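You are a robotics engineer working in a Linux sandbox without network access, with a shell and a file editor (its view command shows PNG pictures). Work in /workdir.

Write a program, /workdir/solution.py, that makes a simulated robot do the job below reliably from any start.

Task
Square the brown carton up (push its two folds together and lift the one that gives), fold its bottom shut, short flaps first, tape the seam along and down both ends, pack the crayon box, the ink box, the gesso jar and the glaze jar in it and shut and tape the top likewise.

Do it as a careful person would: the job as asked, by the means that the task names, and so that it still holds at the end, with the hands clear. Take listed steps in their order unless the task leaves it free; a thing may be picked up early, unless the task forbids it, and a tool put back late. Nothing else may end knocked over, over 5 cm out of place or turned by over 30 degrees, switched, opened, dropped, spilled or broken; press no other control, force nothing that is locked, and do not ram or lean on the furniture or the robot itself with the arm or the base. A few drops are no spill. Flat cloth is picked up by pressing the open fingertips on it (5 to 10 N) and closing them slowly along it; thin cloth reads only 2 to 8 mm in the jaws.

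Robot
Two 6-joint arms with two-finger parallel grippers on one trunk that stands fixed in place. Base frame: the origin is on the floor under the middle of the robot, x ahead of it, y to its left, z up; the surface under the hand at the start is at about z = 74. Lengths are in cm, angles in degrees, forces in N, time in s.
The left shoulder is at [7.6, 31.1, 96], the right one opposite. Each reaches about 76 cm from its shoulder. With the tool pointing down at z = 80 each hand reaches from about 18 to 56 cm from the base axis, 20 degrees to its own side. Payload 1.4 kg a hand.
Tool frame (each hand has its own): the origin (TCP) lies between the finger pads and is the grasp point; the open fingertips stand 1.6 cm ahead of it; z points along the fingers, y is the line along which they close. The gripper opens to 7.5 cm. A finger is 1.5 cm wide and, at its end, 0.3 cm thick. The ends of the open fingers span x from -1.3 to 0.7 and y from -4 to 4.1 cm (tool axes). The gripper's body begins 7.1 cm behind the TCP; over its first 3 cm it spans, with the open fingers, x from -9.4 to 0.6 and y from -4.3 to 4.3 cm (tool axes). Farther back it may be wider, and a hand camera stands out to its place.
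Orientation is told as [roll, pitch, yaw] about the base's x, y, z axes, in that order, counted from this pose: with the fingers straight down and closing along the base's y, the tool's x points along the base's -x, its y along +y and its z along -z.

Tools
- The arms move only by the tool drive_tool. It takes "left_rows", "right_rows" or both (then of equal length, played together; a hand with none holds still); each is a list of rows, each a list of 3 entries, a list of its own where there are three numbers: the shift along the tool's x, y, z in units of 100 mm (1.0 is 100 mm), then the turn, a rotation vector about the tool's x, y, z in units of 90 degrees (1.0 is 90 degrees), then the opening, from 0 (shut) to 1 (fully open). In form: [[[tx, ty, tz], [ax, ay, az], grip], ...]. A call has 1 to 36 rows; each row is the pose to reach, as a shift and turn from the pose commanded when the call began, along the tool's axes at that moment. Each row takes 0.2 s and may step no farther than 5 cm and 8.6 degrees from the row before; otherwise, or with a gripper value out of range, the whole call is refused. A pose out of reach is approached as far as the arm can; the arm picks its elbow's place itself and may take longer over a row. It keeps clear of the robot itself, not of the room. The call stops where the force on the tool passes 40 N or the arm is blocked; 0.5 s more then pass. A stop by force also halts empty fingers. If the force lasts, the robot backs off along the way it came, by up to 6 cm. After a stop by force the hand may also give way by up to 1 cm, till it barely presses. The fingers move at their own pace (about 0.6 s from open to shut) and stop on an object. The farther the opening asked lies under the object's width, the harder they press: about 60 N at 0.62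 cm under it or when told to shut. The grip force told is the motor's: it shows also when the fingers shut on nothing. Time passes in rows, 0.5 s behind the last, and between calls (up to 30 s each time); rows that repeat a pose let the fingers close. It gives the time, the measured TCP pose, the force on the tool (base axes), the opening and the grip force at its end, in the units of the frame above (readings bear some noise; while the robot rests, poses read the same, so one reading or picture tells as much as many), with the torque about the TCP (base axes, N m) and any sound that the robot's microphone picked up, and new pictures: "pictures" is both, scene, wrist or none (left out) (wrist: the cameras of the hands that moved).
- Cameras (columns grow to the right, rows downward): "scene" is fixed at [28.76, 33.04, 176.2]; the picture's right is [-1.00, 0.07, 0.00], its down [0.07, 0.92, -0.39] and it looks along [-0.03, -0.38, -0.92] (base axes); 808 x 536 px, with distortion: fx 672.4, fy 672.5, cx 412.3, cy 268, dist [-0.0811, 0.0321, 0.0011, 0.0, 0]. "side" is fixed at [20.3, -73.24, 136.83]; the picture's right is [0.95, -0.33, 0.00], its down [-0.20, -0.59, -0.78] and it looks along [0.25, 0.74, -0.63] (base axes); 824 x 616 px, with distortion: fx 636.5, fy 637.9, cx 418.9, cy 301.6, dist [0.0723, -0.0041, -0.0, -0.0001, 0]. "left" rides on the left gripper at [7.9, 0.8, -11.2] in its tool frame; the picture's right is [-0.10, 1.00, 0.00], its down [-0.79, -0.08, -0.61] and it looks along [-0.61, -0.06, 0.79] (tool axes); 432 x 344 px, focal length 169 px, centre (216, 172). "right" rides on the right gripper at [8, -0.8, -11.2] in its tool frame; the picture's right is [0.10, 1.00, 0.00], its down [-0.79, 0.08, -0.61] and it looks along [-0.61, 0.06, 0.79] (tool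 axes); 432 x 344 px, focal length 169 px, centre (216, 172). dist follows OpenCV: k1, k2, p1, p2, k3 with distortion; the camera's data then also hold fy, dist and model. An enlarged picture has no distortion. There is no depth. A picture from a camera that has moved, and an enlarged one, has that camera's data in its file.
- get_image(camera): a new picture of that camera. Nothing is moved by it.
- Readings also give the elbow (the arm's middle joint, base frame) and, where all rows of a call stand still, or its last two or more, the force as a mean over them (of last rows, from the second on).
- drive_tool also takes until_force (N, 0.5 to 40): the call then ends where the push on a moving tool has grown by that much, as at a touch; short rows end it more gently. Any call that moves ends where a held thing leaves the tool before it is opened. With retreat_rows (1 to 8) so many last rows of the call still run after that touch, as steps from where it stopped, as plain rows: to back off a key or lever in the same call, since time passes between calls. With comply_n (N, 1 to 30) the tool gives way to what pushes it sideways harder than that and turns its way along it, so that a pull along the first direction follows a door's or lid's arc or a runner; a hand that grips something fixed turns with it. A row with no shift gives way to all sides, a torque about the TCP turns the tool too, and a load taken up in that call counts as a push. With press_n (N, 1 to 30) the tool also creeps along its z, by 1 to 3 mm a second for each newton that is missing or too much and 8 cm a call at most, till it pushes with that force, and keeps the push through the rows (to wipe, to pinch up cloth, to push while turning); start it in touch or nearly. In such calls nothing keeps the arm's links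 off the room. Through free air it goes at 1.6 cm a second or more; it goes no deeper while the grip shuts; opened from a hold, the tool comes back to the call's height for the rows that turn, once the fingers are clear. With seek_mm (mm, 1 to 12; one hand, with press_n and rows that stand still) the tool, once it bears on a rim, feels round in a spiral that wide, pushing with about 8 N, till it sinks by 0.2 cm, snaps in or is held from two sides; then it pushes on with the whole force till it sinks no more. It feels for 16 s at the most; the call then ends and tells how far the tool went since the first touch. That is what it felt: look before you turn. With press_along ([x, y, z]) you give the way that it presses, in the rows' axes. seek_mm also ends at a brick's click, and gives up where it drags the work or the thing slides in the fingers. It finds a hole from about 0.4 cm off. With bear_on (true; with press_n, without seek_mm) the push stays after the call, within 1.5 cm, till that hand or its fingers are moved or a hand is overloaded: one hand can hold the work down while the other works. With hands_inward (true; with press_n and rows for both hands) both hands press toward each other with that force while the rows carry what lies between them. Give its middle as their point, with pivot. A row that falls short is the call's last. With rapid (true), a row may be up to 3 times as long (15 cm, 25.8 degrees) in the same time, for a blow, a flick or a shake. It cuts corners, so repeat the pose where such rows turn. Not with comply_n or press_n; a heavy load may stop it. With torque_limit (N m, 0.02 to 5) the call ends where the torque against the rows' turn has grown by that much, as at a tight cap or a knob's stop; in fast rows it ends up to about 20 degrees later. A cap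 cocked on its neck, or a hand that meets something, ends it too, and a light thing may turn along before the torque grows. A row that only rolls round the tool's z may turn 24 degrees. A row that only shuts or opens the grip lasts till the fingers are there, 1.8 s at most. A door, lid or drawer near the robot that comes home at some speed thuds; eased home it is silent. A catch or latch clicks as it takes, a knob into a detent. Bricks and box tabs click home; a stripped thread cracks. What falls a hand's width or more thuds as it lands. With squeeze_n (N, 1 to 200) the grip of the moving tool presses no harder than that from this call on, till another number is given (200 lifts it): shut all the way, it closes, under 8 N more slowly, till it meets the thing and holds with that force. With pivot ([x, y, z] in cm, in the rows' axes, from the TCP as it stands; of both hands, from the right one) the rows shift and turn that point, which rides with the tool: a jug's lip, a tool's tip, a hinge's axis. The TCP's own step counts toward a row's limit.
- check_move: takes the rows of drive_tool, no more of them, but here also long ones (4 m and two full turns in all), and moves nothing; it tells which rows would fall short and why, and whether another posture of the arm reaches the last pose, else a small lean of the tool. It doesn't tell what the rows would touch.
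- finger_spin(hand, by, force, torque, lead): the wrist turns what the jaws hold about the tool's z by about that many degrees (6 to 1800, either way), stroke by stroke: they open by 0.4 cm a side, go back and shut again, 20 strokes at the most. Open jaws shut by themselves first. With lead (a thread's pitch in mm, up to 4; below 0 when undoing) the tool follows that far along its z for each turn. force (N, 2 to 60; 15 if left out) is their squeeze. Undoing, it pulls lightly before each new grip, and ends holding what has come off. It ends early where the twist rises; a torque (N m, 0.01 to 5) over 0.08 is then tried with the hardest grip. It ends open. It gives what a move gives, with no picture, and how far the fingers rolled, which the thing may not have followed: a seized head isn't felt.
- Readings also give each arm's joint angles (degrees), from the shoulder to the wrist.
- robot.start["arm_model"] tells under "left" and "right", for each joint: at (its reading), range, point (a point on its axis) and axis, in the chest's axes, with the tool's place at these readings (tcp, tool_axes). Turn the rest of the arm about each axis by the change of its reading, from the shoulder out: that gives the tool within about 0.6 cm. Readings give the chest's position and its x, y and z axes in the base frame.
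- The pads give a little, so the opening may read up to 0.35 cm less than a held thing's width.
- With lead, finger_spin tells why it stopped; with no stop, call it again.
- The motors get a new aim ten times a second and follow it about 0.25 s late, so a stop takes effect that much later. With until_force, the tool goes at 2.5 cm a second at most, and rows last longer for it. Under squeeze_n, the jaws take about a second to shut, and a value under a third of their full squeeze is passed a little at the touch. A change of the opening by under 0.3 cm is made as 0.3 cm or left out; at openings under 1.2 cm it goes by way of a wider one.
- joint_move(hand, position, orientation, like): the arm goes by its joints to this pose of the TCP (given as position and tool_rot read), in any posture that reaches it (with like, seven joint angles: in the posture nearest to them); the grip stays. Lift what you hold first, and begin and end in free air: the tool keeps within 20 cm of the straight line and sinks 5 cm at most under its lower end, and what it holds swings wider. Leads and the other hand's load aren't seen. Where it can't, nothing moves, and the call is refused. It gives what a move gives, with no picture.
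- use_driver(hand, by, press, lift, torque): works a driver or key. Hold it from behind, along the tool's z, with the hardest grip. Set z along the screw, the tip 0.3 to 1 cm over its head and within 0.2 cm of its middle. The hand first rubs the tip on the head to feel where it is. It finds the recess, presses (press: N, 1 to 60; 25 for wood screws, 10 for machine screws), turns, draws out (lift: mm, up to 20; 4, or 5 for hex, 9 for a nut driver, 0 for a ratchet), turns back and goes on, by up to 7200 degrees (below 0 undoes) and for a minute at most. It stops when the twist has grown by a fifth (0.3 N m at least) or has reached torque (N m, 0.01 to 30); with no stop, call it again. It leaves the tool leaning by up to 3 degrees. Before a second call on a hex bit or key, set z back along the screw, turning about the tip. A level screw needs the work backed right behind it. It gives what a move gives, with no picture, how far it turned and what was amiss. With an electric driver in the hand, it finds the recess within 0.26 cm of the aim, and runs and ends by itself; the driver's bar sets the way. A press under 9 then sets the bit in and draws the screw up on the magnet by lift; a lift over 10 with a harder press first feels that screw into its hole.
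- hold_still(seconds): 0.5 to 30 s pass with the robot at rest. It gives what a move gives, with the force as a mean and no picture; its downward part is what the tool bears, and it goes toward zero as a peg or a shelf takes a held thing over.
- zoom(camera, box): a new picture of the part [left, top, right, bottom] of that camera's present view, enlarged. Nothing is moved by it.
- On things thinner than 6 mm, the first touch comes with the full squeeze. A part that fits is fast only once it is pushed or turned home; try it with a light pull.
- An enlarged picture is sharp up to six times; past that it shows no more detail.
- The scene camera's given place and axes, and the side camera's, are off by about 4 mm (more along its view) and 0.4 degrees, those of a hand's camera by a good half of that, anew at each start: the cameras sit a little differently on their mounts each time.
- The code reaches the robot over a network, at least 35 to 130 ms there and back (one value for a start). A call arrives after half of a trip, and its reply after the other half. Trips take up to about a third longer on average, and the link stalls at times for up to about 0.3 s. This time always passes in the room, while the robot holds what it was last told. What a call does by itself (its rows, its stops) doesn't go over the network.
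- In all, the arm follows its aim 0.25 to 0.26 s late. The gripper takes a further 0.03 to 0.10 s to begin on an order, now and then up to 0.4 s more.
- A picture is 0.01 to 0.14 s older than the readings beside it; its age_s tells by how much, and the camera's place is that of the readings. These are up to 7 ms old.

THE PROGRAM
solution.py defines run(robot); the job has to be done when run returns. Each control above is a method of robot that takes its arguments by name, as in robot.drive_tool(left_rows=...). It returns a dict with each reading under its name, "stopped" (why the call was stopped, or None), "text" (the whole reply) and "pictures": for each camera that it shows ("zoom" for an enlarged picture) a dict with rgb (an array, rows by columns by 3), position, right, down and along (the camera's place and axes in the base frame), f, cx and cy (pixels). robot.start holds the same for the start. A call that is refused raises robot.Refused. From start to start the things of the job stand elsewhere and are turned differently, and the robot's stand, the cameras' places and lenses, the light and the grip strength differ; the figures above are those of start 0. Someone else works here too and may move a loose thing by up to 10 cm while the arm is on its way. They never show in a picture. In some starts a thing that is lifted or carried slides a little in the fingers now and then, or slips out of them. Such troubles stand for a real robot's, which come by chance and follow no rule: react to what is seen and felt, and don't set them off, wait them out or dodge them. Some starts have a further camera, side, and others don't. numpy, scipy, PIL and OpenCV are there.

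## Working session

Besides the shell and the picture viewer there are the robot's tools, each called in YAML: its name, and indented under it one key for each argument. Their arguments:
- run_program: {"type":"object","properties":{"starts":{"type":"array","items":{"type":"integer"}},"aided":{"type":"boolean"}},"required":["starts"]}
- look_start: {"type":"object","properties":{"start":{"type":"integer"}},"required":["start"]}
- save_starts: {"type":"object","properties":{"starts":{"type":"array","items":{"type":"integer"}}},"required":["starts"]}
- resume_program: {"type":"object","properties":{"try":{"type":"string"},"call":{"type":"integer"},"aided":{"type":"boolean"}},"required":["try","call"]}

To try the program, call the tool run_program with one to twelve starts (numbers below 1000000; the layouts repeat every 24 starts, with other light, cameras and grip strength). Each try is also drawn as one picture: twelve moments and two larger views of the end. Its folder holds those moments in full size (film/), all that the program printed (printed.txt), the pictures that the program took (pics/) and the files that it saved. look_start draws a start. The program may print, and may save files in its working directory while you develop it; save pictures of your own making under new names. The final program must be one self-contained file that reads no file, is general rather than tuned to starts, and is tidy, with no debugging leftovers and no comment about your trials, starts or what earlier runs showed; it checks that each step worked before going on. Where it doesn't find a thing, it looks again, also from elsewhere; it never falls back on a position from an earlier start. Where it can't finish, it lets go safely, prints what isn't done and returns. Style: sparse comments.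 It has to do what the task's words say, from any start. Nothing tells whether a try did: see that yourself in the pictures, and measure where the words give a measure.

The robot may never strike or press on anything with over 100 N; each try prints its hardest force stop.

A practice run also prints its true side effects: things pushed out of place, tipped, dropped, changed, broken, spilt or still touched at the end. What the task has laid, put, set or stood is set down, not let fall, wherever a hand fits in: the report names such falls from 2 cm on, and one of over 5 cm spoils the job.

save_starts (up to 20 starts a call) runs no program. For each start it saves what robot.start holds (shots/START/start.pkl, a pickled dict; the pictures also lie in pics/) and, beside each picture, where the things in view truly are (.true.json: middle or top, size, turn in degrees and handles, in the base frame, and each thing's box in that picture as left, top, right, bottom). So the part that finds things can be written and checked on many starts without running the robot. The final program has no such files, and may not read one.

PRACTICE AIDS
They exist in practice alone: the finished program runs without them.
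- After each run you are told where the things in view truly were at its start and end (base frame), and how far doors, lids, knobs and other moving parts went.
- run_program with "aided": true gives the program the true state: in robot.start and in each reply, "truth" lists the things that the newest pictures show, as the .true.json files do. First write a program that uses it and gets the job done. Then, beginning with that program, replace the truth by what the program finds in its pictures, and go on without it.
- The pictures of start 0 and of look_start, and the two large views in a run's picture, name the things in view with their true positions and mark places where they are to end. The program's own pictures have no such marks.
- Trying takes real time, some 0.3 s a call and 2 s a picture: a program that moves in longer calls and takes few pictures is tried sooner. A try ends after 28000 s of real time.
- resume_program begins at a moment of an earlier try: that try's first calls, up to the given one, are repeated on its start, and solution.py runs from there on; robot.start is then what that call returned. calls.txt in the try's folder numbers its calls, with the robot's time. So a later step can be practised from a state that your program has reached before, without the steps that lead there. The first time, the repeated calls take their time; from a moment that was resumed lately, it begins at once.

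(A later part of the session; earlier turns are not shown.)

```bash
cd /workdir && wc -l src/*.py dev/*.py && cat src/a_geometry.py src/c_rig.py
```

```text
   227 src/a_geometry.py
   215 src/b_view.py
   174 src/c_rig.py
   107 src/d_calibrate.py
   114 src/e_things.py
   196 src/f_bench.py
   193 src/g_fold.py
    53 src/k_job.py
    34 dev/body.py
   134 dev/bot.py
    36 dev/cam.py
    64 dev/dry.py
    18 dev/e1.py
    27 dev/e10.py
    18 dev/e11.py
     7 dev/e12.py
    13 dev/e13.py
    15 dev/e2.py
     9 dev/e3.py
    55 dev/e4.py
    33 dev/e5.py
    25 dev/e6.py
    35 dev/e7.py
    38 dev/e8.py
    24 dev/e9.py
   141 dev/extra.py
   119 dev/kin.py
     6 dev/lg.py
    31 dev/lib.py
    34 dev/mk.py
    11 dev/mk2.py
    15 dev/off.py
   135 dev/tail.py
    16 dev/x1.py
  2372 total
"""Squares up a carton, tapes its bottom, packs the paint kit in it and tapes the top.

Lengths are in cm, angles in degrees, forces in N. Poses are 4 x 4 matrices in the base frame,
as the cameras see it once arms and cameras have been calibrated against each other.
"""
from itertools import product

import cv2
import numpy as np
from scipy import ndimage
from scipy.spatial.transform import Rotation

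EX, EY, EZ = np.eye(3)
ZERO = np.zeros(3)
DOWN = np.diag([-1.0, 1.0, -1.0])
SIGN = {'left': 1.0, 'right': -1.0}
OTHER = {'left': 'right', 'right': 'left'}


class Trouble(Exception):
    """A step did not go as planned."""


# ---------------------------------------------------------------- geometry

def norm(v):
    return np.linalg.norm(v, axis=-1)


def unit(v):
    return np.asarray(v, float) / norm(v)[..., None]


def sin(a):
    return np.sin(np.radians(a))


def cos(a):
    return np.cos(np.radians(a))


def bearing(v):
    return np.degrees(np.arctan2(v[1], v[0]))


def wrap(a, period=360.0):
    return (a + period / 2) % period - period / 2


def rot(axis, angle=1.0):
    return cv2.Rodrigues(np.asarray(axis, float) * np.radians(angle))[0]


def rotvec(R):
    return np.degrees(Rotation.from_matrix(R).as_rotvec())


def pose(p=(0, 0, 0), R=np.eye(3)):
    T = np.eye(4)
    T[:3, :3], T[:3, 3] = R, p
    return T


def level(p, yaw=0.0):
    return pose(p, rot(EZ, yaw))


def nudge(x):
    return pose(x[:3], rot(x[3:]))


def inv(T):
    return pose(-T[:3, :3].T @ T[:3, 3], T[:3, :3].T)


def at(T, p):
    return np.asarray(p, float) @ T[:3, :3].T + T[:3, 3]


def moved(T, shift):
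    return pose(T[:3, 3] + shift, T[:3, :3])


def apart(A, B):
    """The distance and the turn between two poses."""
    trace = np.trace(A[:3, :3].T @ B[:3, :3])
    return norm(A[:3, 3] - B[:3, 3]), np.degrees(np.arccos(np.clip((trace - 1) / 2, -1, 1)))


def blend(A, B, s):
    return pose(A[:3, 3] * (1 - s) + B[:3, 3] * s, A[:3, :3] @ rot(rotvec(A[:3, :3].T @ B[:3, :3]), s))


def axes(z, x):
    z = unit(z)
    x = unit(x - z * np.dot(x, z))
    return np.column_stack([x, np.cross(z, x), z])


def tool(p, yaw=0.0, pitch=0.0, roll=0.0, twist=0.0, point=(0, 0, 0)):
    """The tool with its `point` at p; from straight down, pitch points it ahead and roll to the left."""
    R = rot(EZ, yaw) @ rot(EY, -pitch) @ rot(EX, roll) @ DOWN @ rot(EZ, twist)
    return pose(p - R @ point, R)


def carried(T, balls):
    return np.column_stack([at(T, balls[:, :3]), balls[:, 3]])


def beads(a, b, radius, count):
    return np.column_stack([np.linspace(a, b, count), np.full(count, radius)])


def ball_gap(A, B):
    return (norm(A[:, None, :3] - B[None, :, :3]) - A[:, None, 3] - B[None, :, 3]).min()


class Block:
    """A box to keep clear of."""

    def __init__(self, T, low, high):
        self.back, self.low, self.high = inv(T), np.array(low, float), np.array(high, float)

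    def gap(self, balls):
        P = at(self.back, balls[:, :3])
        out = np.maximum(self.low - P, P - self.high)
        return (norm(np.maximum(out, 0)) + np.minimum(out.max(1), 0) - balls[:, 3]).min()


# ---------------------------------------------------------------- arms

FINGER = np.array([(0, 0.15, 1.1, 0.55), (-0.6, 0.4, -0.6, 1.0), (-0.8, 0.7, -2.6, 1.3), (-3.0, 0.7, -2.8, 1.2),
                   (-1.0, 1.2, -5.2, 1.6), (-5.0, 1.0, -4.8, 1.5), (-8.2, 1.2, -6.2, 1.7)])
PALM = np.array([(x, y, -8.2, 2.0) for x in (-7.6, -4.4, -1.2) for y in (-2.6, 2.6)]
                + [(-4.4, 0, -12, 3.2), (-4.4, 0, -16.6, 3.8), (8.5, 0, -12, 2.4), (5, 0, -13.2, 1.2), (1.5, 0, -14, 1.2)])
SPAN = 7.5
TIP = np.array([0, 0, 1.6])


def hand_balls(grip):
    finger = FINGER + [0, grip * SPAN / 2, 0, 0]
    return np.vstack([finger, finger * [1, -1, 1, 1], PALM])


class Arm:
    """Kinematics, softness and calibration of one arm. Joints: turn, shoulder, elbow, pitch, swing, roll."""
    UPPER, FORE, BEND, WRIST, HAND, OFFSET = 26.4, 25.22, 13.76, 7.39, 16.64, 4.39
    LOW = np.array([-148.0, -88, 24, -88, 2, -118])
    HIGH = np.array([173.0, 118, 175, 88, 178, 118])
    # Degrees per N m: what the motors give, and what gives behind them without showing in the readings.
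    GIVE = np.degrees(1 / np.array([350, 350, 350, 13.5, 13.5, 10]))
    FLEX = np.array([0, 0.04, 0.04, 0.25, 0.75, 1.0])

    def __init__(self, side):
        self.sign = -SIGN[side]
        self.base = np.array([6.0, 30.0 * SIGN[side], 96.0])
        self.calibrate(np.zeros(18))

    def calibrate(self, x):
        self.offsets, self.mount = x[:6], nudge(x[6:12])
        self.stand = pose(self.base) @ nudge(x[12:]) @ pose(-self.base)

    def links(self, q):
        """A point on each joint's axis, those axes and the tool, for an ideal arm."""
        s, turned = self.sign, rot(EZ, self.sign * q[0])
        pitched = turned @ rot(EY, q[1] + q[2] + q[3])
        shoulder = self.base + 2.0 * turned[:, 0]
        elbow = shoulder + self.UPPER * turned @ rot(EY, q[1])[:, 2]
        wrist = elbow + self.FORE * turned @ rot(EY, q[1] + q[2] - self.BEND)[:, 2]
        swing = wrist + self.WRIST * pitched[:, 2]
        R = pitched @ rot(EX, s * (q[4] - 90)) @ rot(EZ, s * q[5])
        return (np.array([self.base, shoulder, elbow, wrist, swing, swing]),
                np.array([s * EZ, *[turned[:, 1]] * 3, s * pitched[:, 0], s * R[:, 2]]),
                pose(swing + R @ [self.OFFSET, 0, self.HAND], R))

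    def ideal_joints(self, T):
        s, R = self.sign, T[:3, :3]
        v = T[:3, 3] - R @ [self.OFFSET, 0, self.HAND] - self.base
        M = rot(EZ, -bearing(v)) @ R
        pitch = 110 + wrap(bearing([M[2, 2], M[0, 2]]) - 110)
        out, up = norm(v[:2]) - 2.0 - self.WRIST * sin(pitch), v[2] - self.WRIST * cos(pitch)
        stretch = (out ** 2 + up ** 2 - self.UPPER ** 2 - self.FORE ** 2) / (2 * self.UPPER * self.FORE)
        knee = np.degrees(np.arccos(np.clip(stretch, -1, 1)))
        shoulder = bearing([up, out]) - bearing([self.UPPER + self.FORE * cos(knee), self.FORE * sin(knee)])
        elbow = knee + self.BEND - 100 * max(stretch - 1, 0)
        swing = 90 - s * np.degrees(np.arcsin(np.clip(M[1, 2], -1, 1)))
        return np.array([s * bearing(v), shoulder, elbow, pitch - shoulder - elbow, swing, s * bearing([M[1, 1], M[1, 0]])])

    def joints(self, T):
        return self.ideal_joints(inv(self.stand) @ T)

    def place(self, q):
        return self.stand @ self.links(q)[2]

    def sag(self, q):
        P, A, T = self.links(q)
        masses = [(1.0, (P[1] + P[2]) / 2, 2), (1.0, (P[2] + P[3]) / 2, 3), (0.5, P[4], 4), (0.9, at(T, [-3, 0, -10]), 6)]
        lever = sum(kg * (p - P) * (np.arange(6) < above)[:, None] for kg, p, above in masses)
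        return self.FLEX * 0.0981 * (A[:, 1] * lever[:, 0] - A[:, 0] * lever[:, 1])

    def to_readings(self, T):
        q = self.joints(T)
        return self.links(q - self.offsets - self.sag(q))[2]

    def from_readings(self, T, command=None):
        q = self.ideal_joints(T)
        strain = 0 if command is None else (q - self.ideal_joints(command)) * self.FLEX / self.GIVE
        return self.place(q + self.offsets + self.sag(q + self.offsets) + strain)

    def pushing(self, T, *loads):
        """The aim under which the tool stands at T while it exerts each (force, point of the tool)."""
        q = self.joints(T)
        P, A, U = self.links(q)
        torque = sum((A * np.cross(at(U, point) - P, force)).sum(1) for force, point in loads) / 100
        return self.place(q + (self.GIVE + self.FLEX) * torque)

    def margin(self, q):
        return min(np.minimum(a - self.LOW, self.HIGH - a).min() for a in (q, q - self.offsets))

    def balls(self, q, grip=0.0, load=None):
        """Hand, load, forearm and, as the last five, the upper arm."""
        P, _, T = self.links(q)
        hand = hand_balls(grip) if load is None else np.vstack([hand_balls(grip), load])
        return carried(self.stand, np.vstack([carried(T, hand), beads(P[4], P[3], 4.2, 3), beads(P[3], P[2], 4.2, 6)[1:],
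                                              beads(P[2], P[1], 4.8, 6)[1:]]))


# ---------------------------------------------------------------- moving and looking

TRUNK = [Block(np.eye(4), [-15, -42, 0], [13, 42, 92]), Block(np.eye(4), [-9, -6, 0], [3, 6, 200])]
PARK = {'left': tool([22, 58, 100], 40, 20), 'right': tool([22, -55, 100], -40, 20)}


class Rig:
    """The robot, spoken to in calibrated poses."""

    def __init__(self, robot):
        self.robot, self.now = robot, robot.start
        self.arm = {side: Arm(side) for side in SIGN}
        self.sent = {side: self.reading(side) for side in SIGN}
        self.grip = {side: min(1.0, self.width(side) / SPAN) for side in SIGN}
        self.load = {side: None for side in SIGN}
        self.adrift = set()
        self.lens = {camera: View(robot.start['pictures'][camera]) for camera in ('scene', *SIGN)}
        self.mount = {side: inv(self.sent[side]) @ self.lens[side].T for side in SIGN}
        self.scene_error = np.eye(4)
        self.heard = ''

    def reading(self, side):
        R = Rotation.from_euler('xyz', self.now[side + '_tool_rot'], degrees=True).as_matrix()
        return pose(self.now[side + '_position'], R @ DOWN)

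    def tcp(self, side):
        return self.arm[side].from_readings(self.reading(side), self.sent[side])

    def aim(self, side):
        return self.arm[side].from_readings(self.sent[side])

    def width(self, side):
        return self.now[side + '_grip_width']

    def balls(self, side):
        arm = self.arm[side]
        return arm.balls(arm.joints(self.tcp(side)), min(1.0, self.width(side) / SPAN), self.load[side])

    def play(self, paths, **options):
        """Sends each hand through its poses, one to a row."""
        count = max(map(len, paths.values()))
        paths = {side: [self.arm[side].to_readings(T) for T in path + path[-1:] * (count - len(path))]
                 for side, path in paths.items()}
        self.heard = ''
        for first in range(0, count, 36):
            rows = {}
            for side, path in paths.items():
                steps = [inv(self.sent[side]) @ T for T in path[first:first + 36]]
                rows[side + '_rows'] = [[(D[:3, 3] / 10).tolist(), (rotvec(D[:3, :3]) / 90).tolist(), float(self.grip[side])]
                                        for D in steps]
            try:
                self.now = self.robot.drive_tool(pictures='none', **rows, **options)
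            except self.robot.Refused as refusal:
                raise Trouble(f'a move was refused: {refusal}')
            self.heard += str(self.now.get('heard') or '')
            if self.now['stopped'] or 'out of reach' in self.now['text']:
                self.sent = {side: self.reading(side) for side in SIGN}
                self.adrift = set(SIGN)
                raise Trouble(f'a move was cut short: {self.now["stopped"] or "out of reach"}')
            self.sent.update({side: path[first:first + 36][-1] for side, path in paths.items()})

    def glide(self, *stations, cm=2.5, deg=6.0, rest=0, **options):
        """Straight moves through the stations, each a pose for one hand or both."""
        paths = {side: [self.aim(side)] for side in stations[0]}
        for station in stations:
            last = {side: path[-1] for side, path in paths.items()}
            for side, T in station.items():
                if self.arm[side].margin(self.arm[side].joints(T)) < 0:
                    raise Trouble(f'a pose is out of reach of the {side} arm')
            spans = np.array([apart(last[side], T) for side, T in station.items()])
            count = max(1, int(np.ceil((spans / [cm, deg]).max())))
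            for side, T in station.items():
                paths[side] += [blend(last[side], T, (i + 1) / count) for i in range(count)]
        self.play({side: path[1:] + path[-1:] * rest for side, path in paths.items()}, **options)

    def settle(self, poses, points, within=0.07):
        """Corrects the aims until each hand's point stands where its pose has it. Returns the corrections."""
        trims = dict.fromkeys(poses, ZERO)
        for _ in range(6):
            self.glide({side: moved(T, trims[side]) for side, T in poses.items()}, cm=1.0, rest=1)
            misses = {side: at(T, points[side]) - at(self.tcp(side), points[side]) for side, T in poses.items()}
            if all(abs(miss[2]) < within and norm(miss) < 3 * within for miss in misses.values()):
                break
            trims = {side: np.clip(trims[side] + 0.8 * misses[side], -1.2, 1.2) for side in poses}
        return trims

    def jaws(self, side, grip, **options):
        self.grip[side] = grip
        self.play({side: [self.aim(side)] * 2}, **options)
        return self.width(side)

    def wait(self, seconds):
        self.now = self.robot.hold_still(seconds=seconds)

    def clearance(self, side, q, blocks, other=None, grip=None, load=None):
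        balls = self.arm[side].balls(q, self.grip[side] if grip is None else grip, self.load[side] if load is None else load)
        gaps = [block.gap(balls) for block in blocks] + [block.gap(balls[:-5]) - 1 for block in TRUNK]
        return min(gaps + ([] if other is None else [ball_gap(balls, other) - 1.5]))

    def route(self, side, start, goal, blocks):
        """Postures that lead round the blocks and the other arm."""
        arm, other = self.arm[side], self.balls(OTHER[side])
        room = lambda q: self.clearance(side, q, blocks, other)
        ends = [(q, room(q)) for q in (start, goal)]
        need = lambda q: min([3.0] + [gap - 0.3 + 0.06 * norm(q - end) for end, gap in ends])

        def free(a, b):
            shares = np.linspace(0, 1, int(abs(b - a).max() / 2.5) + 2)[1:]
            return all(room(q) >= need(q) for q in a + np.outer(shares, b - a))

        if free(start, goal):
            return [start, goal]
        random, trees = np.random.default_rng(0), ([[start]], [[goal]])
        for attempt in range(1500):
            tree, far = trees[attempt % 2], trees[1 - attempt % 2]
            q = start + (goal - start) * random.random() + random.normal(size=6) * min(45, 10 + attempt / 4)
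            branch = min(tree, key=lambda b: norm(b[-1] - q))
            q = branch[-1] + (q - branch[-1]) * min(1, 40 / norm(q - branch[-1]))
            if arm.margin(q) > 5 and free(branch[-1], q):
                tree.append(branch + [q])
                link = min(far, key=lambda b: norm(b[-1] - q))
                if free(q, link[-1]):
                    way = (tree[-1] + link[::-1])[::1 if attempt % 2 == 0 else -1]
                    short, i = way[:1], 0
                    while i < len(way) - 1:
                        i = next(j for j in range(len(way) - 1, i, -1) if j == i + 1 or free(way[i], way[j]))
                        short.append(way[i])
                    return short
        raise Trouble(f'the {side} arm finds no free way')

    def travel(self, side, T, blocks, cm=3.8, deg=7.5):
        arm = self.arm[side]
        if arm.margin(arm.joints(T)) < 0:
            raise Trouble(f'a pose is out of reach of the {side} arm')
        way = self.route(side, arm.joints(self.aim(side)), arm.joints(T), blocks)
        path = [self.aim(side)]
        for a, b in zip(way, way[1:]):
            probe = [arm.place(q) for q in np.linspace(a, b, 11)]
            count = int(10 * (np.array([apart(A, B) for A, B in zip(probe, probe[1:])]) / [cm, deg]).max()) + 1
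            path += [arm.place(q) for q in np.linspace(a, b, count + 1)[1:]]
        self.play({side: path[1:] + path[-1:]})
        if side in self.adrift:
            self.anchor(side)

    def anchor(self, side):
        """After a stop the pose that the arm was last told is unknown; an absolute move sets it anew."""
        T = self.sent[side]
        angles = Rotation.from_matrix(T[:3, :3] @ DOWN).as_euler('xyz', degrees=True)
        try:
            self.now = self.robot.joint_move(hand=side, position=T[:3, 3].tolist(), orientation=angles.tolist(),
                                             like=list(self.now[side + '_joint angles']))
            self.adrift.discard(side)
        except self.robot.Refused:
            pass

    def camera_pose(self, camera):
        if camera == 'scene':
            return self.lens[camera].T @ self.scene_error
        return self.tcp(camera) @ self.mount[camera] @ self.arm[camera].mount

    def view(self, camera, target=None, radius=None):
        """A new picture; with a target, enlarged to that radius round it."""
        T = self.camera_pose(camera)
        if target is None:
            picture = self.robot.get_image(camera=camera)['pictures'][camera]
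        else:
            whole = self.lens[camera].at(T)
            half = np.clip(radius * whole.scale(target) / whole.size[1], 0.08, 0.5) * whole.size
            middle = np.clip(whole.pixels(target), half, whole.size - half)
            box = np.r_[middle - half, middle + half].astype(int).tolist()
            picture = self.robot.zoom(camera=camera, box=box)['pictures']['zoom']
        return View(picture, T, np.vstack([self.balls(side) for side in SIGN]))
```

```bash
cd /workdir && cat src/g_fold.py src/k_job.py dev/tail.py dev/mk2.py
```

```text
# ---------------------------------------------------------------- squaring, turning and folding

# The corner of the shut fingertips that leads when a hand leans outward.
LEAD = {side: np.array([0.6, -0.3 * sign, 1.6]) for side, sign in SIGN.items()}
TIP_CORNER = 0.28
note = lambda *a: None
TEST = lambda job: False
SHORT = {'left': LEFT, 'right': RIGHT}


class Folder(Bench):
    fold_trim = left_trim = 0.0

    def push(self, side, T, force, point):
        return self.rig.arm[side].pushing(T, (force, point))

    def square(self):
        """Squeezes the two folds together, follows the right one up and bends it well past square."""
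        rig, carton = self.rig, self.carton
        first, error = (2.0 if carton.x[4] < 7 else carton.x[4]), dict.fromkeys(SIGN, 0.0)
        left_fold = lambda: level(np.r_[carton.x[:2], self.table], carton.x[2]) @ pose((LENGTH + WIDTH * cos(first)) / 2 * EY)

        def fold(side, corner):
            if side == 'left':
                return np.array([0, np.interp(corner, [10, 90], [0, 0.3]), np.interp(corner, [70, 105], [0.42, 0.55]) + self.left_trim])
            wall = WIDTH - np.interp(corner, [20, 60], [0, 0.4])
            return np.array([0, -LENGTH - wall * cos(corner), BOARD + wall * sin(corner) + self.fold_trim])

        def finger(side, W, corner, out, up, stance):
            along, lean, pitch = stance
            lean += np.interp(corner, [70, 105], [0, 42 - lean]) * (side == 'left')
            p = fold(side, corner) + [along, SIGN[side] * out, up + error[side]]
            return W @ pose(p, rot(EX, -SIGN[side] * lean)) @ tool(ZERO, pitch=pitch, point=LEAD[side])

        def choose_stance():
            blocks, places = self.neighbours(carton), ((first, 1, 0), (first, 1, 8), (75, 0, 0))
            room = lambda stance: min(self.merit(side, [finger(side, left_fold(), *place, stance) for place in places], blocks) for side in SIGN)
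            return choose([(along, lean, pitch) for lean in (28, 22) for pitch in (23, 35) for along in (0, -2, 2, -4, 4)],
                          room, 0.3, 'take the folds')

        def squeezing(W, corner, most=16.0):
            diagonal = fold('left', corner) - fold('right', corner)
            moment = min(12 + corner, 70)
            force = min(most, moment * norm(diagonal) / (LENGTH * WIDTH * sin(corner))) * unit(diagonal)
            if corner > 100:
                way = unit(unit(diagonal) + np.interp(corner, [100, 125], [0, 1]) * (np.array([0, 0.3, -1]) - unit(diagonal)))
                force = way * moment / WIDTH / (way @ [0, sin(corner), cos(corner)])
            forces = {'left': -force[1] * EY, 'right': force}
            return {side: self.push(side, finger(side, W, corner, 0, 0, stance), W[:3, :3] @ forces[side], LEAD[side]) for side in SIGN}

        def tip(side):
            return at(inv(W) @ rig.tcp(side), LEAD[side]) - error[side] * EZ

        rig.grip = dict.fromkeys(SIGN, 0.0)
        self.hover(carton, lambda: {side: finger(side, left_fold(), first, 1, 8, choose_stance()) for side in SIGN})
        W, stance = left_fold(), choose_stance()
        beside = lambda out, up: {side: finger(side, W, first, out, up, stance) for side in SIGN}
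        rig.glide(beside(1, 3), beside(1, 0.8), cm=1.5)
        low = [side for side in SIGN if fold(side, first)[2] < 2]
        for depth in (0.3, 0.1):
            sunk = {side: finger(side, W, first, 1, TIP_CORNER - depth - fold(side, first)[2], stance) for side in low}
            rig.glide({side: self.push(side, sunk[side], -3 * EZ, LEAD[side]) for side in low}, cm=0.4, rest=1)
            error.update({side: error[side] + tip(side)[2] - TIP_CORNER for side in low})
            note('touch', error, rig.now['left_contact_force'], rig.now['right_contact_force'])
        rig.glide(beside(1, 0.5))
        trims = rig.settle(beside(0.6, 0), LEAD)
        note('settled', tip('left'), tip('right'), trims)
        rig.glide({side: moved(T, trims[side]) for side, T in beside(-0.8, 0).items()}, cm=0.3, rest=1)
        note('touching', tip('left'), tip('right'))
        W = W @ pose(EY * np.mean([tip(side)[1] - fold(side, first)[1] for side in SIGN]))
        half = max(first, 45)
        corners = [first] + [a for a in (3, 4, 5, 6, 7, 8.5, 10, 13, 16, 20, 24, 28, 32, 36, 40, 45) if a > first]
        opening = [squeezing(W, first, 4)] + [squeezing(W, a, min(16, 9 + a)) for a in corners]
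        rig.glide(*opening, cm=0.7, rest=1)
        slack = norm(tip('left') - tip('right')) - norm(fold('left', half) - fold('right', half))
        note('slack', slack)
        if abs(slack) > 1.4 or TEST(self):
            rig.glide(*(opening[::-2] if slack > -1.4 else []), beside(1.5, 0.5), cm=1)
            self.fold_trim += 0.2 if slack > 0 else -0.25
            raise Trouble('the carton did not give' if slack > 0 else 'a fingertip slipped off its fold')
        x, y, _ = self.spot(0, 2 * FLAP + HEIGHT)
        goal = level([x, min(y + LENGTH / 2, W[1, 3] - 5 * (first < 45)), self.table])
        carton.x[:5] = x, goal[1, 3] - LENGTH / 2, 0, self.table, 88
        rig.glide(*[squeezing(moved(blend(W, goal, s), 0.6 * EZ), half) for s in np.linspace(0, 1, 8)], cm=1, deg=3)
        rig.glide(*[squeezing(goal, a) for a in np.linspace(half, 105, 24)], cm=1, rest=1)
        rig.glide(*[{'left': finger('left', goal, 105, out, up, stance)} for out, up in ((0.5, 0.3), (5, 5), (10, 9))], cm=1.5)
        rig.glide(*[{'right': squeezing(goal, a)['right']} for a in np.linspace(105, 135, 14)], cm=1, rest=5)
        back = [blend(finger('right', goal, a, 0, 0, stance), squeezing(goal, a)['right'], (a - 85) / 75) for a in np.linspace(135, 85, 16)]
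        rig.glide(*[{'right': T} for T in back + [finger('right', goal, 75, 2, 2, stance)]], cm=1.2)

    def turn(self, goal, tipping):
        """Takes the carton between two fingertips to the goal (x, y, yaw), if told so tipping it away from the robot."""
        rig, carton = self.rig, self.carton
        outline = at(inv(carton.frame()), carton.shape().edges)
        balance = (cos(carton.x[5:]).mean() - cos(carton.lower).mean()) * 1.25 * EZ
        hold = balance if not tipping else balance - 4.2 * carton.frame()[:3, :3].T @ rot(EZ, carton.x[2]) @ EX

        def hand(side, stance, s, out, lift, force=0.0):
            (pitch, last_pitch), lean, swing = stance
            x, y, yaw = carton.x[:3] + s * (goal - carton.x[:3])
            R = rot(EZ, yaw) @ rot(EY, 90 * s * tipping) @ rot(EZ, -carton.x[2]) @ carton.frame()[:3, :3]
            K, sign = pose([x, y, self.table - (outline @ R[2]).min() + lift], R), SIGN[side]
            T = tool(at(K, hold + sign * (LENGTH / 2 + BOARD + out) * EY), yaw + swing, pitch + s * (last_pitch - pitch), -sign * lean,
                     sign * 12, LEAD[side])
            return self.push(side, T, -sign * force * R[:, 1], LEAD[side])

        def stance(side):
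            pitches = [(62, -5), (62, 5), (55, 5), (70, 15), (62, 20)] if tipping else [(p, q) for p in (30, 45, 15, 60) for q in (p, p + 25, p - 25)]
            blocks = self.neighbours(carton)
            room = lambda stance: self.merit(side, [hand(side, stance, s, out, 0) for s, out in ((0, 3), (0.5, 0), (1, 0), (1, 3))], blocks)
            return choose(product(pitches, (40, 33, 48), [0]), room, 0.7, 'take the carton')

        rig.grip = dict.fromkeys(SIGN, 0.0)
        self.hover(carton, lambda: {side: hand(side, stance(side), 0, 4, 5) for side in SIGN})
        stances = {side: stance(side) for side in SIGN}
        hands = lambda *where: {side: hand(side, stances[side], *where) for side in SIGN}
        rig.glide(hands(0, 2.5, 0), cm=1.5)
        rig.glide(hands(0, 0, 0), hands(0, 0, 0, 7), cm=0.6, rest=1)
        if abs(norm(np.subtract(*[at(rig.tcp(side), LEAD[side]) for side in SIGN])) - LENGTH) > 2.2:
            raise Trouble('the fingertips missed the carton')
        way = [hands(s, 0, min(0.7, 7 * s), 7) for s in np.linspace(0, 1, 17)[1:]]
        end = [hands(1, 0, -0.2, 7), hands(1, 0, 0), hands(1, 3, 0)]
        carton.x[:3] = goal
        if tipping:
            carton.tip_over()
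        rig.glide(*way, cm=1.2, deg=4)
        rig.glide(*end[:2], cm=0.5)
        rig.glide(*end[2:], cm=1)

    def short_flap_finger(self, side, stance, angle, off, force=0.0):
        """A fingertip on the outside of a short flap."""
        sign, rim = SIGN[side], self.carton.rim()
        pitch, lean, across = stance
        along, normal = np.array([0, -sign * sin(angle), cos(angle)]), np.array([0, sign * cos(angle), sin(angle)])
        point = TIP + 0.6 * max(sin(angle), 0) * EX
        p = [across, sign * LENGTH / 2, -BOARD] + 6.3 * along + (BOARD + off) * normal
        T = rim @ tool(p, 0, pitch, -sign * (lean + np.interp(angle, [-40, 0, 120], [30, 15, 0])), point=point)
        return self.push(side, T, -force * rim[:3, :3] @ normal, point)

    def fold_short_flaps(self):
        rig, carton = self.rig, self.carton
        first = min(carton.x[5 + flap] for flap in SHORT.values())
        first = first if first > -25 else first - 35

        def stance(side):
            shapes = {a: [Touched(carton.bent(SHORT.values(), a))] for a in (0, 45, 90, 122)}
            room = lambda stance: min(self.merit(side, [self.short_flap_finger(side, stance, a, 0)], shapes[a]) for a in shapes)
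            return choose(product((30, 22, 38, 46), (17, 25, 33), (1, 2.5, -0.5)), room, 0.4, 'fold the short flaps')

        rig.grip = dict.fromkeys(SIGN, 0.0)
        self.hover(carton, lambda: {side: self.short_flap_finger(side, stance(side), first, 4) for side in SIGN})
        stances = {side: stance(side) for side in SIGN}
        fingers = lambda *where: {side: self.short_flap_finger(side, stances[side], *where) for side in SIGN}
        rig.glide(*[fingers(a, 0, np.clip(0.04 * (a - first), 0, 3)) for a in np.arange(122, first, -8)[::-1]], cm=1.2, rest=8)
        rig.glide(*[fingers(a, 0) for a in (110, 90, 70, 50)], fingers(35, 0), cm=1.5)
        carton.x[[5 + flap for flap in SHORT.values()]] = 70

    def flap_pinch(self, rim, flap, angle, out=0.0):
        """The left hand round the left end of a long flap."""
        sign = 1 if flap == FAR else -1
        F = rim @ pose([sign * (WIDTH - BOARD) / 2, 0, 0], rot(EY, -sign * angle))
        return F @ pose([0, 9 + out, 5.5], rot(EX, 20 if flap == FAR else 10) @ axes(-EY, -EZ)) @ pose(-TIP)

    def fold_long_flap(self, flap, goal=None):
        """Bends a long flap in over the short ones; with a goal (x, y, yaw), then draws the carton there by it."""
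        rig, carton = self.rig, self.carton
        first = carton.x[5 + flap]
        pinch = lambda angle, out=0.0: {'left': self.flap_pinch(carton.rim(), flap, angle, out)}
        holder = lambda back: {'right': carton.rim() @ tool([2.3, 0, -1.2], 0, 28, point=TIP + [0.6, 0, back])}
        holding = max(carton.x[5 + FAR], carton.x[5 + NEAR]) < 25
        rig.grip = {'left': 0.5, 'right': 1.0}
        self.hover(carton, lambda: {**pinch(first, 6), **(holder(11.5) if holding else {})})
        rig.glide(pinch(first), cm=1.5)
        if not 0.05 < rig.jaws('left', 0.0, squeeze_n=40) < 0.9:
            raise Trouble('the fingers missed the flap')
        if holding:
            rig.glide(holder(6), cm=2)
            rig.glide(holder(0), cm=0.7)
            rig.glide(*map(pinch, np.linspace(first, 47, 8)), cm=0.7)
            rig.glide(holder(13), cm=2)
        rig.glide(*map(pinch, np.linspace(47 if holding else first, 78, 8)), cm=0.7, rest=12)
        rig.glide(*map(pinch, np.linspace(78, 42, 6)), cm=0.8)
        carton.x[5 + flap] = 42
        if goal is not None:
            stations, start = [], carton.x[:3].copy()
            for s in np.linspace(0, 1, 9):
                carton.x[:3] = start + s * (goal - start)
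                stations.append(pinch(42))
            rig.glide(*stations, cm=1.2, deg=3, rest=1)
        rig.jaws('left', 0.3)
        rig.glide(pinch(42, 6), cm=1.5)


# ---------------------------------------------------------------- the job

class Job(Folder):
    def achieve(self, act, done, tries=3):
        """Repeats an action until a look shows that it has worked."""
        for _ in range(tries):
            try:
                act()
            except Trouble as trouble:
                print(f'Trying again: {trouble}.')
                self.withdraw()
            if done():
                return
        raise Trouble('it did not work in several tries')

    def square_up(self):
        def done():
            self.inspect(corner=True)
            return abs(self.carton.x[4] - 90) < 7
        self.achieve(self.square, done)

    def tip(self):
        carton = self.carton
        depth = WIDTH + 1 if carton.lying else 2 * FLAP + HEIGHT

        def done():
            self.inspect()
            return True
        self.achieve(lambda: self.turn(self.spot(0, depth), True), done)

    def short_flaps(self):
        def done():
            self.inspect(SHORT.values())
            return min(self.carton.x[5 + flap] for flap in SHORT.values()) > 50
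        self.achieve(self.fold_short_flaps, done)

    def near_flap(self):
        def done():
            self.inspect([NEAR, FAR])
            return self.carton.x[5 + NEAR] > 30
        self.achieve(lambda: self.fold_long_flap(NEAR), done)

    def far_flap(self):
        def done():
            self.inspect([NEAR, FAR])
            return self.carton.x[5 + FAR] > 30
        self.achieve(lambda: self.fold_long_flap(FAR, self.spot(45, WIDTH + 1)), done)


STEPS = [('find the things', Job.survey), ('square the carton up', Job.square_up), ('turn its bottom up', Job.tip),
         ('fold the short bottom flaps', Job.short_flaps), ('fold the near bottom flap', Job.near_flap), ('fold the far bottom flap', Job.far_flap)]


# ================= development harness =================
import pickle, base64, zlib, time as _time, traceback
np.set_printoptions(suppress=True, precision=2, linewidth=200, legacy='1.25')


class Recorder:
    def __init__(self, robot, base):
        self.robot, self.count, self.Refused, self.start = robot, base, robot.Refused, robot.start
        self.truth, self.log, self.views, self.marks, self.notes = {}, [], [], {}, []
        self.time = 0
        self.take(robot.start, 'start', {})

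    def take(self, r, name, kw):
        for t in r.get('truth', []):
            self.truth[t['name'].replace('brown carton ', '')] = dict(t, call=self.count)
        self.time = r.get('time', self.time)
        self.log.append(dict({k: v for k, v in r.items() if k not in ('pictures', 'truth')}, call=self.count, name=name))

    def __getattr__(self, name):
        def call(**kw):
            r = getattr(self.robot, name)(**kw)
            self.count += 1
            self.take(r, name, kw)
            if r.get('stopped'):
                say('STOP', r['stopped'][:140])
            if 'thud' in str(r.get('heard', '')):
                say('THUD')
            return r
        return call


def keep(view, tag, extra=None):
    pic = {k: v for k, v in view.picture.items() if k != 'rgb'}
    REC.views.append(dict(pic=pic, png=cv2.imencode('.jpg', view.rgb, [1, 97])[1].tobytes(), T=view.T, robot=view.robot, tag=tag, call=REC.count, truth=dict(REC.truth), extra=extra))


def say(*a):
    REC.notes.append(' '.join(map(str, [f'#{REC.count} t{REC.time:.0f}', *[('%.2f' % x if isinstance(x, float) else x) for x in a]])))


def freeze(o, memo):
    if isinstance(o, Recorder): return ('$robot',)
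    if isinstance(o, View): return ('$view', {k: v for k, v in o.picture.items() if k != 'rgb'}, o.rgb.shape)
    if isinstance(o, (Bench, Rig, Arm, Thing)):
        if id(o) in memo: return ('$ref', memo[id(o)])
        memo[id(o)] = len(memo)
        return ('$obj', type(o).__name__, memo[id(o)], {k: freeze(v, memo) for k, v in o.__dict__.items() if k not in ('solids',)})
    if isinstance(o, dict): return {k: freeze(v, memo) for k, v in o.items() if k not in ('pictures', 'truth')}
    if isinstance(o, list): return [freeze(v, memo) for v in o]
    return o


def thaw(o, memo, fresh):
    if isinstance(o, tuple) and o and isinstance(o[0], str) and o[0][0] == '$':
        if o[0] == '$robot': return REC
        if o[0] == '$view': return View(dict(o[1], rgb=np.zeros(o[2], np.uint8)))
        if o[0] == '$ref': return memo[o[1]]
        cls = Job if o[1] == 'Job' else globals()[o[1]]
        obj = memo[o[2]] = cls.__new__(cls)
        if 'name' in o[3]: obj.__dict__.update(fresh[o[3]['name']].__dict__)
        obj.__dict__.update({k: thaw(v, memo, fresh) for k, v in o[3].items() if not ('name' in o[3] and k in ('steps',))})
        return obj
    if isinstance(o, dict): return {k: thaw(v, memo, fresh) for k, v in o.items()}
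    if isinstance(o, list): return [thaw(v, memo, fresh) for v in o]
    return o


def true_state(thing):
    T = REC.truth
    if thing.name == 'carton':
        out = []
        if 'left wall' in T and 'right wall' in T:
            a, b = (np.array(T[n]['centre']) for n in ('left wall', 'right wall'))
            out += ['true', (a + b) / 2, 'axis', np.array(T['left wall']['axis']), 'age', REC.count - min(T['left wall']['call'], T['right wall']['call'])]
        if 'left wall' in T: out += ['corner', T['left wall']['now']]
        if 'brown carton' in T: out += ['yaw', T['brown carton']['yaw'], 'tilt', T['brown carton']['tilt']]
        out += [{n.replace(' flap', ''): int(t['now']) for n, t in T.items() if 'flap' in n and abs(t['now']) > 3}]
        return out
    t = T.get({'tape gun': 'red tape gun'}.get(thing.name, thing.name))
    if not t: return []
    if thing.name == 'tape gun': return ['handle', at(thing.frame(), HANDLE)[:2], 'true', np.array(t['handles'][0]), t['yaw'], t.get('tilt')]
    return ['true', np.array(t['centre']), t['yaw'], t.get('tilt')]


def instrument():
    fit, see, view, inspect = Thing.fit, Bench.see, Rig.view, Bench.inspect

    def fit2(self, *a, **k):
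        x, q = fit(self, *a, **k); self.last_quality = q
        if q < FOUND: say('  poor fit', self.name, x, q)
        return x, q

    def see2(self, thing, *a, **k):
        views = see(self, thing, *a, **k)
        say('  see', thing.name, thing.x, 'q', float(thing.last_quality), len(views), *true_state(thing))
        REC.marks.setdefault('seen', []).append((REC.count, thing.name, thing.x.copy(), getattr(thing, 'lying', None), np.array(getattr(thing, 'lower', 0)), [v.call for v in views if hasattr(v, 'call')]))
        return views

    def view2(self, camera, *a, **k):
        v = view(self, camera, *a, **k); v.call = REC.count
        if REC.keeping: keep(v, camera)
        return v
    Thing.fit, Bench.see, Rig.view = fit2, see2, view2
    globals()['note'] = lambda *a: say('   .', *[{k: np.round(v, 2) for k, v in x.items()} if isinstance(x, dict) else x for x in a])
    globals()['print'] = lambda *a: say('PRINT', *a)


def run(robot):
    global REC
    import builtins
    REC = Recorder(robot, BASE)
    instrument()
    if STATE:
        fresh = [Carton(), tape_gun(), leaflet(), box('crayon box', (10.5, 5.0, 2.4), 'blue'), box('ink box', (9.5, 4.5, 3.6), 'red'), jar('gesso jar', 'white'), jar('glaze jar', 'yellow')]
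        job = thaw(pickle.loads(zlib.decompress(base64.b64decode(STATE))), {}, {t.name: t for t in fresh})
    else:
        job = Job(REC)
    t0 = _time.time()
    try:
        for k in range(FIRST, min(LAST + 1, len(STEPS))):
            REC.marks[k] = (REC.count, zlib.compress(pickle.dumps(freeze(job, {}))))
            REC.keeping = k > 0
            say('==', k, STEPS[k][0])
            STEPS[k][1](job)
            if k == 0: say('table', job.table, 'front', job.front, 'leaflet', job.leaflet.x, *[(t.name[:4], t.x[:3].round(1).tolist()) for t in [job.carton, job.gun] + job.loose])
        REC.marks[k + 1] = (REC.count, zlib.compress(pickle.dumps(freeze(job, {}))))
        if 'extra' in globals(): extra(job)
        builtins.print('ok', REC.count, int(REC.time), int(_time.time() - t0))
    except Exception as e:
        say(traceback.format_exc()[-900:]); builtins.print('FAILED', k, repr(e))
    finally:
        pickle.dump(dict(log=REC.log, views=REC.views, marks=REC.marks), open('log.pkl', 'wb'))
        open('notes.txt', 'w').write('\n'.join(REC.notes) + '\n')
"""mk2.py LAST [RUN FIRST] [extra.py]"""
import sys,glob,pickle,base64
a=[x for x in sys.argv[1:] if not x.endswith('.py')]; ex=[x for x in sys.argv[1:] if x.endswith('.py')]
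src=''.join(open(f).read() for f in sorted(glob.glob('/workdir/src/*.py')))+open('/workdir/dev/tail.py').read()+''.join('\n\n'+open(f).read() for f in ex)
last=int(a[0]); first=base=0; state=''
if len(a)>1:
    run=glob.glob(f'/workdir/runs/{a[1]}*')[0]; first=int(a[2])
    base,blob=pickle.load(open(run+'/log.pkl','rb'))['marks'][first]; state=base64.b64encode(blob).decode()
    print('resume',run.split('/')[-1],'call',base)
open('/workdir/solution.py','w').write(src+f'\nFIRST, LAST, BASE, STATE = {first}, {last}, {base}, {state!r}\n')
compile(open('/workdir/solution.py').read(),'solution.py','exec')
```

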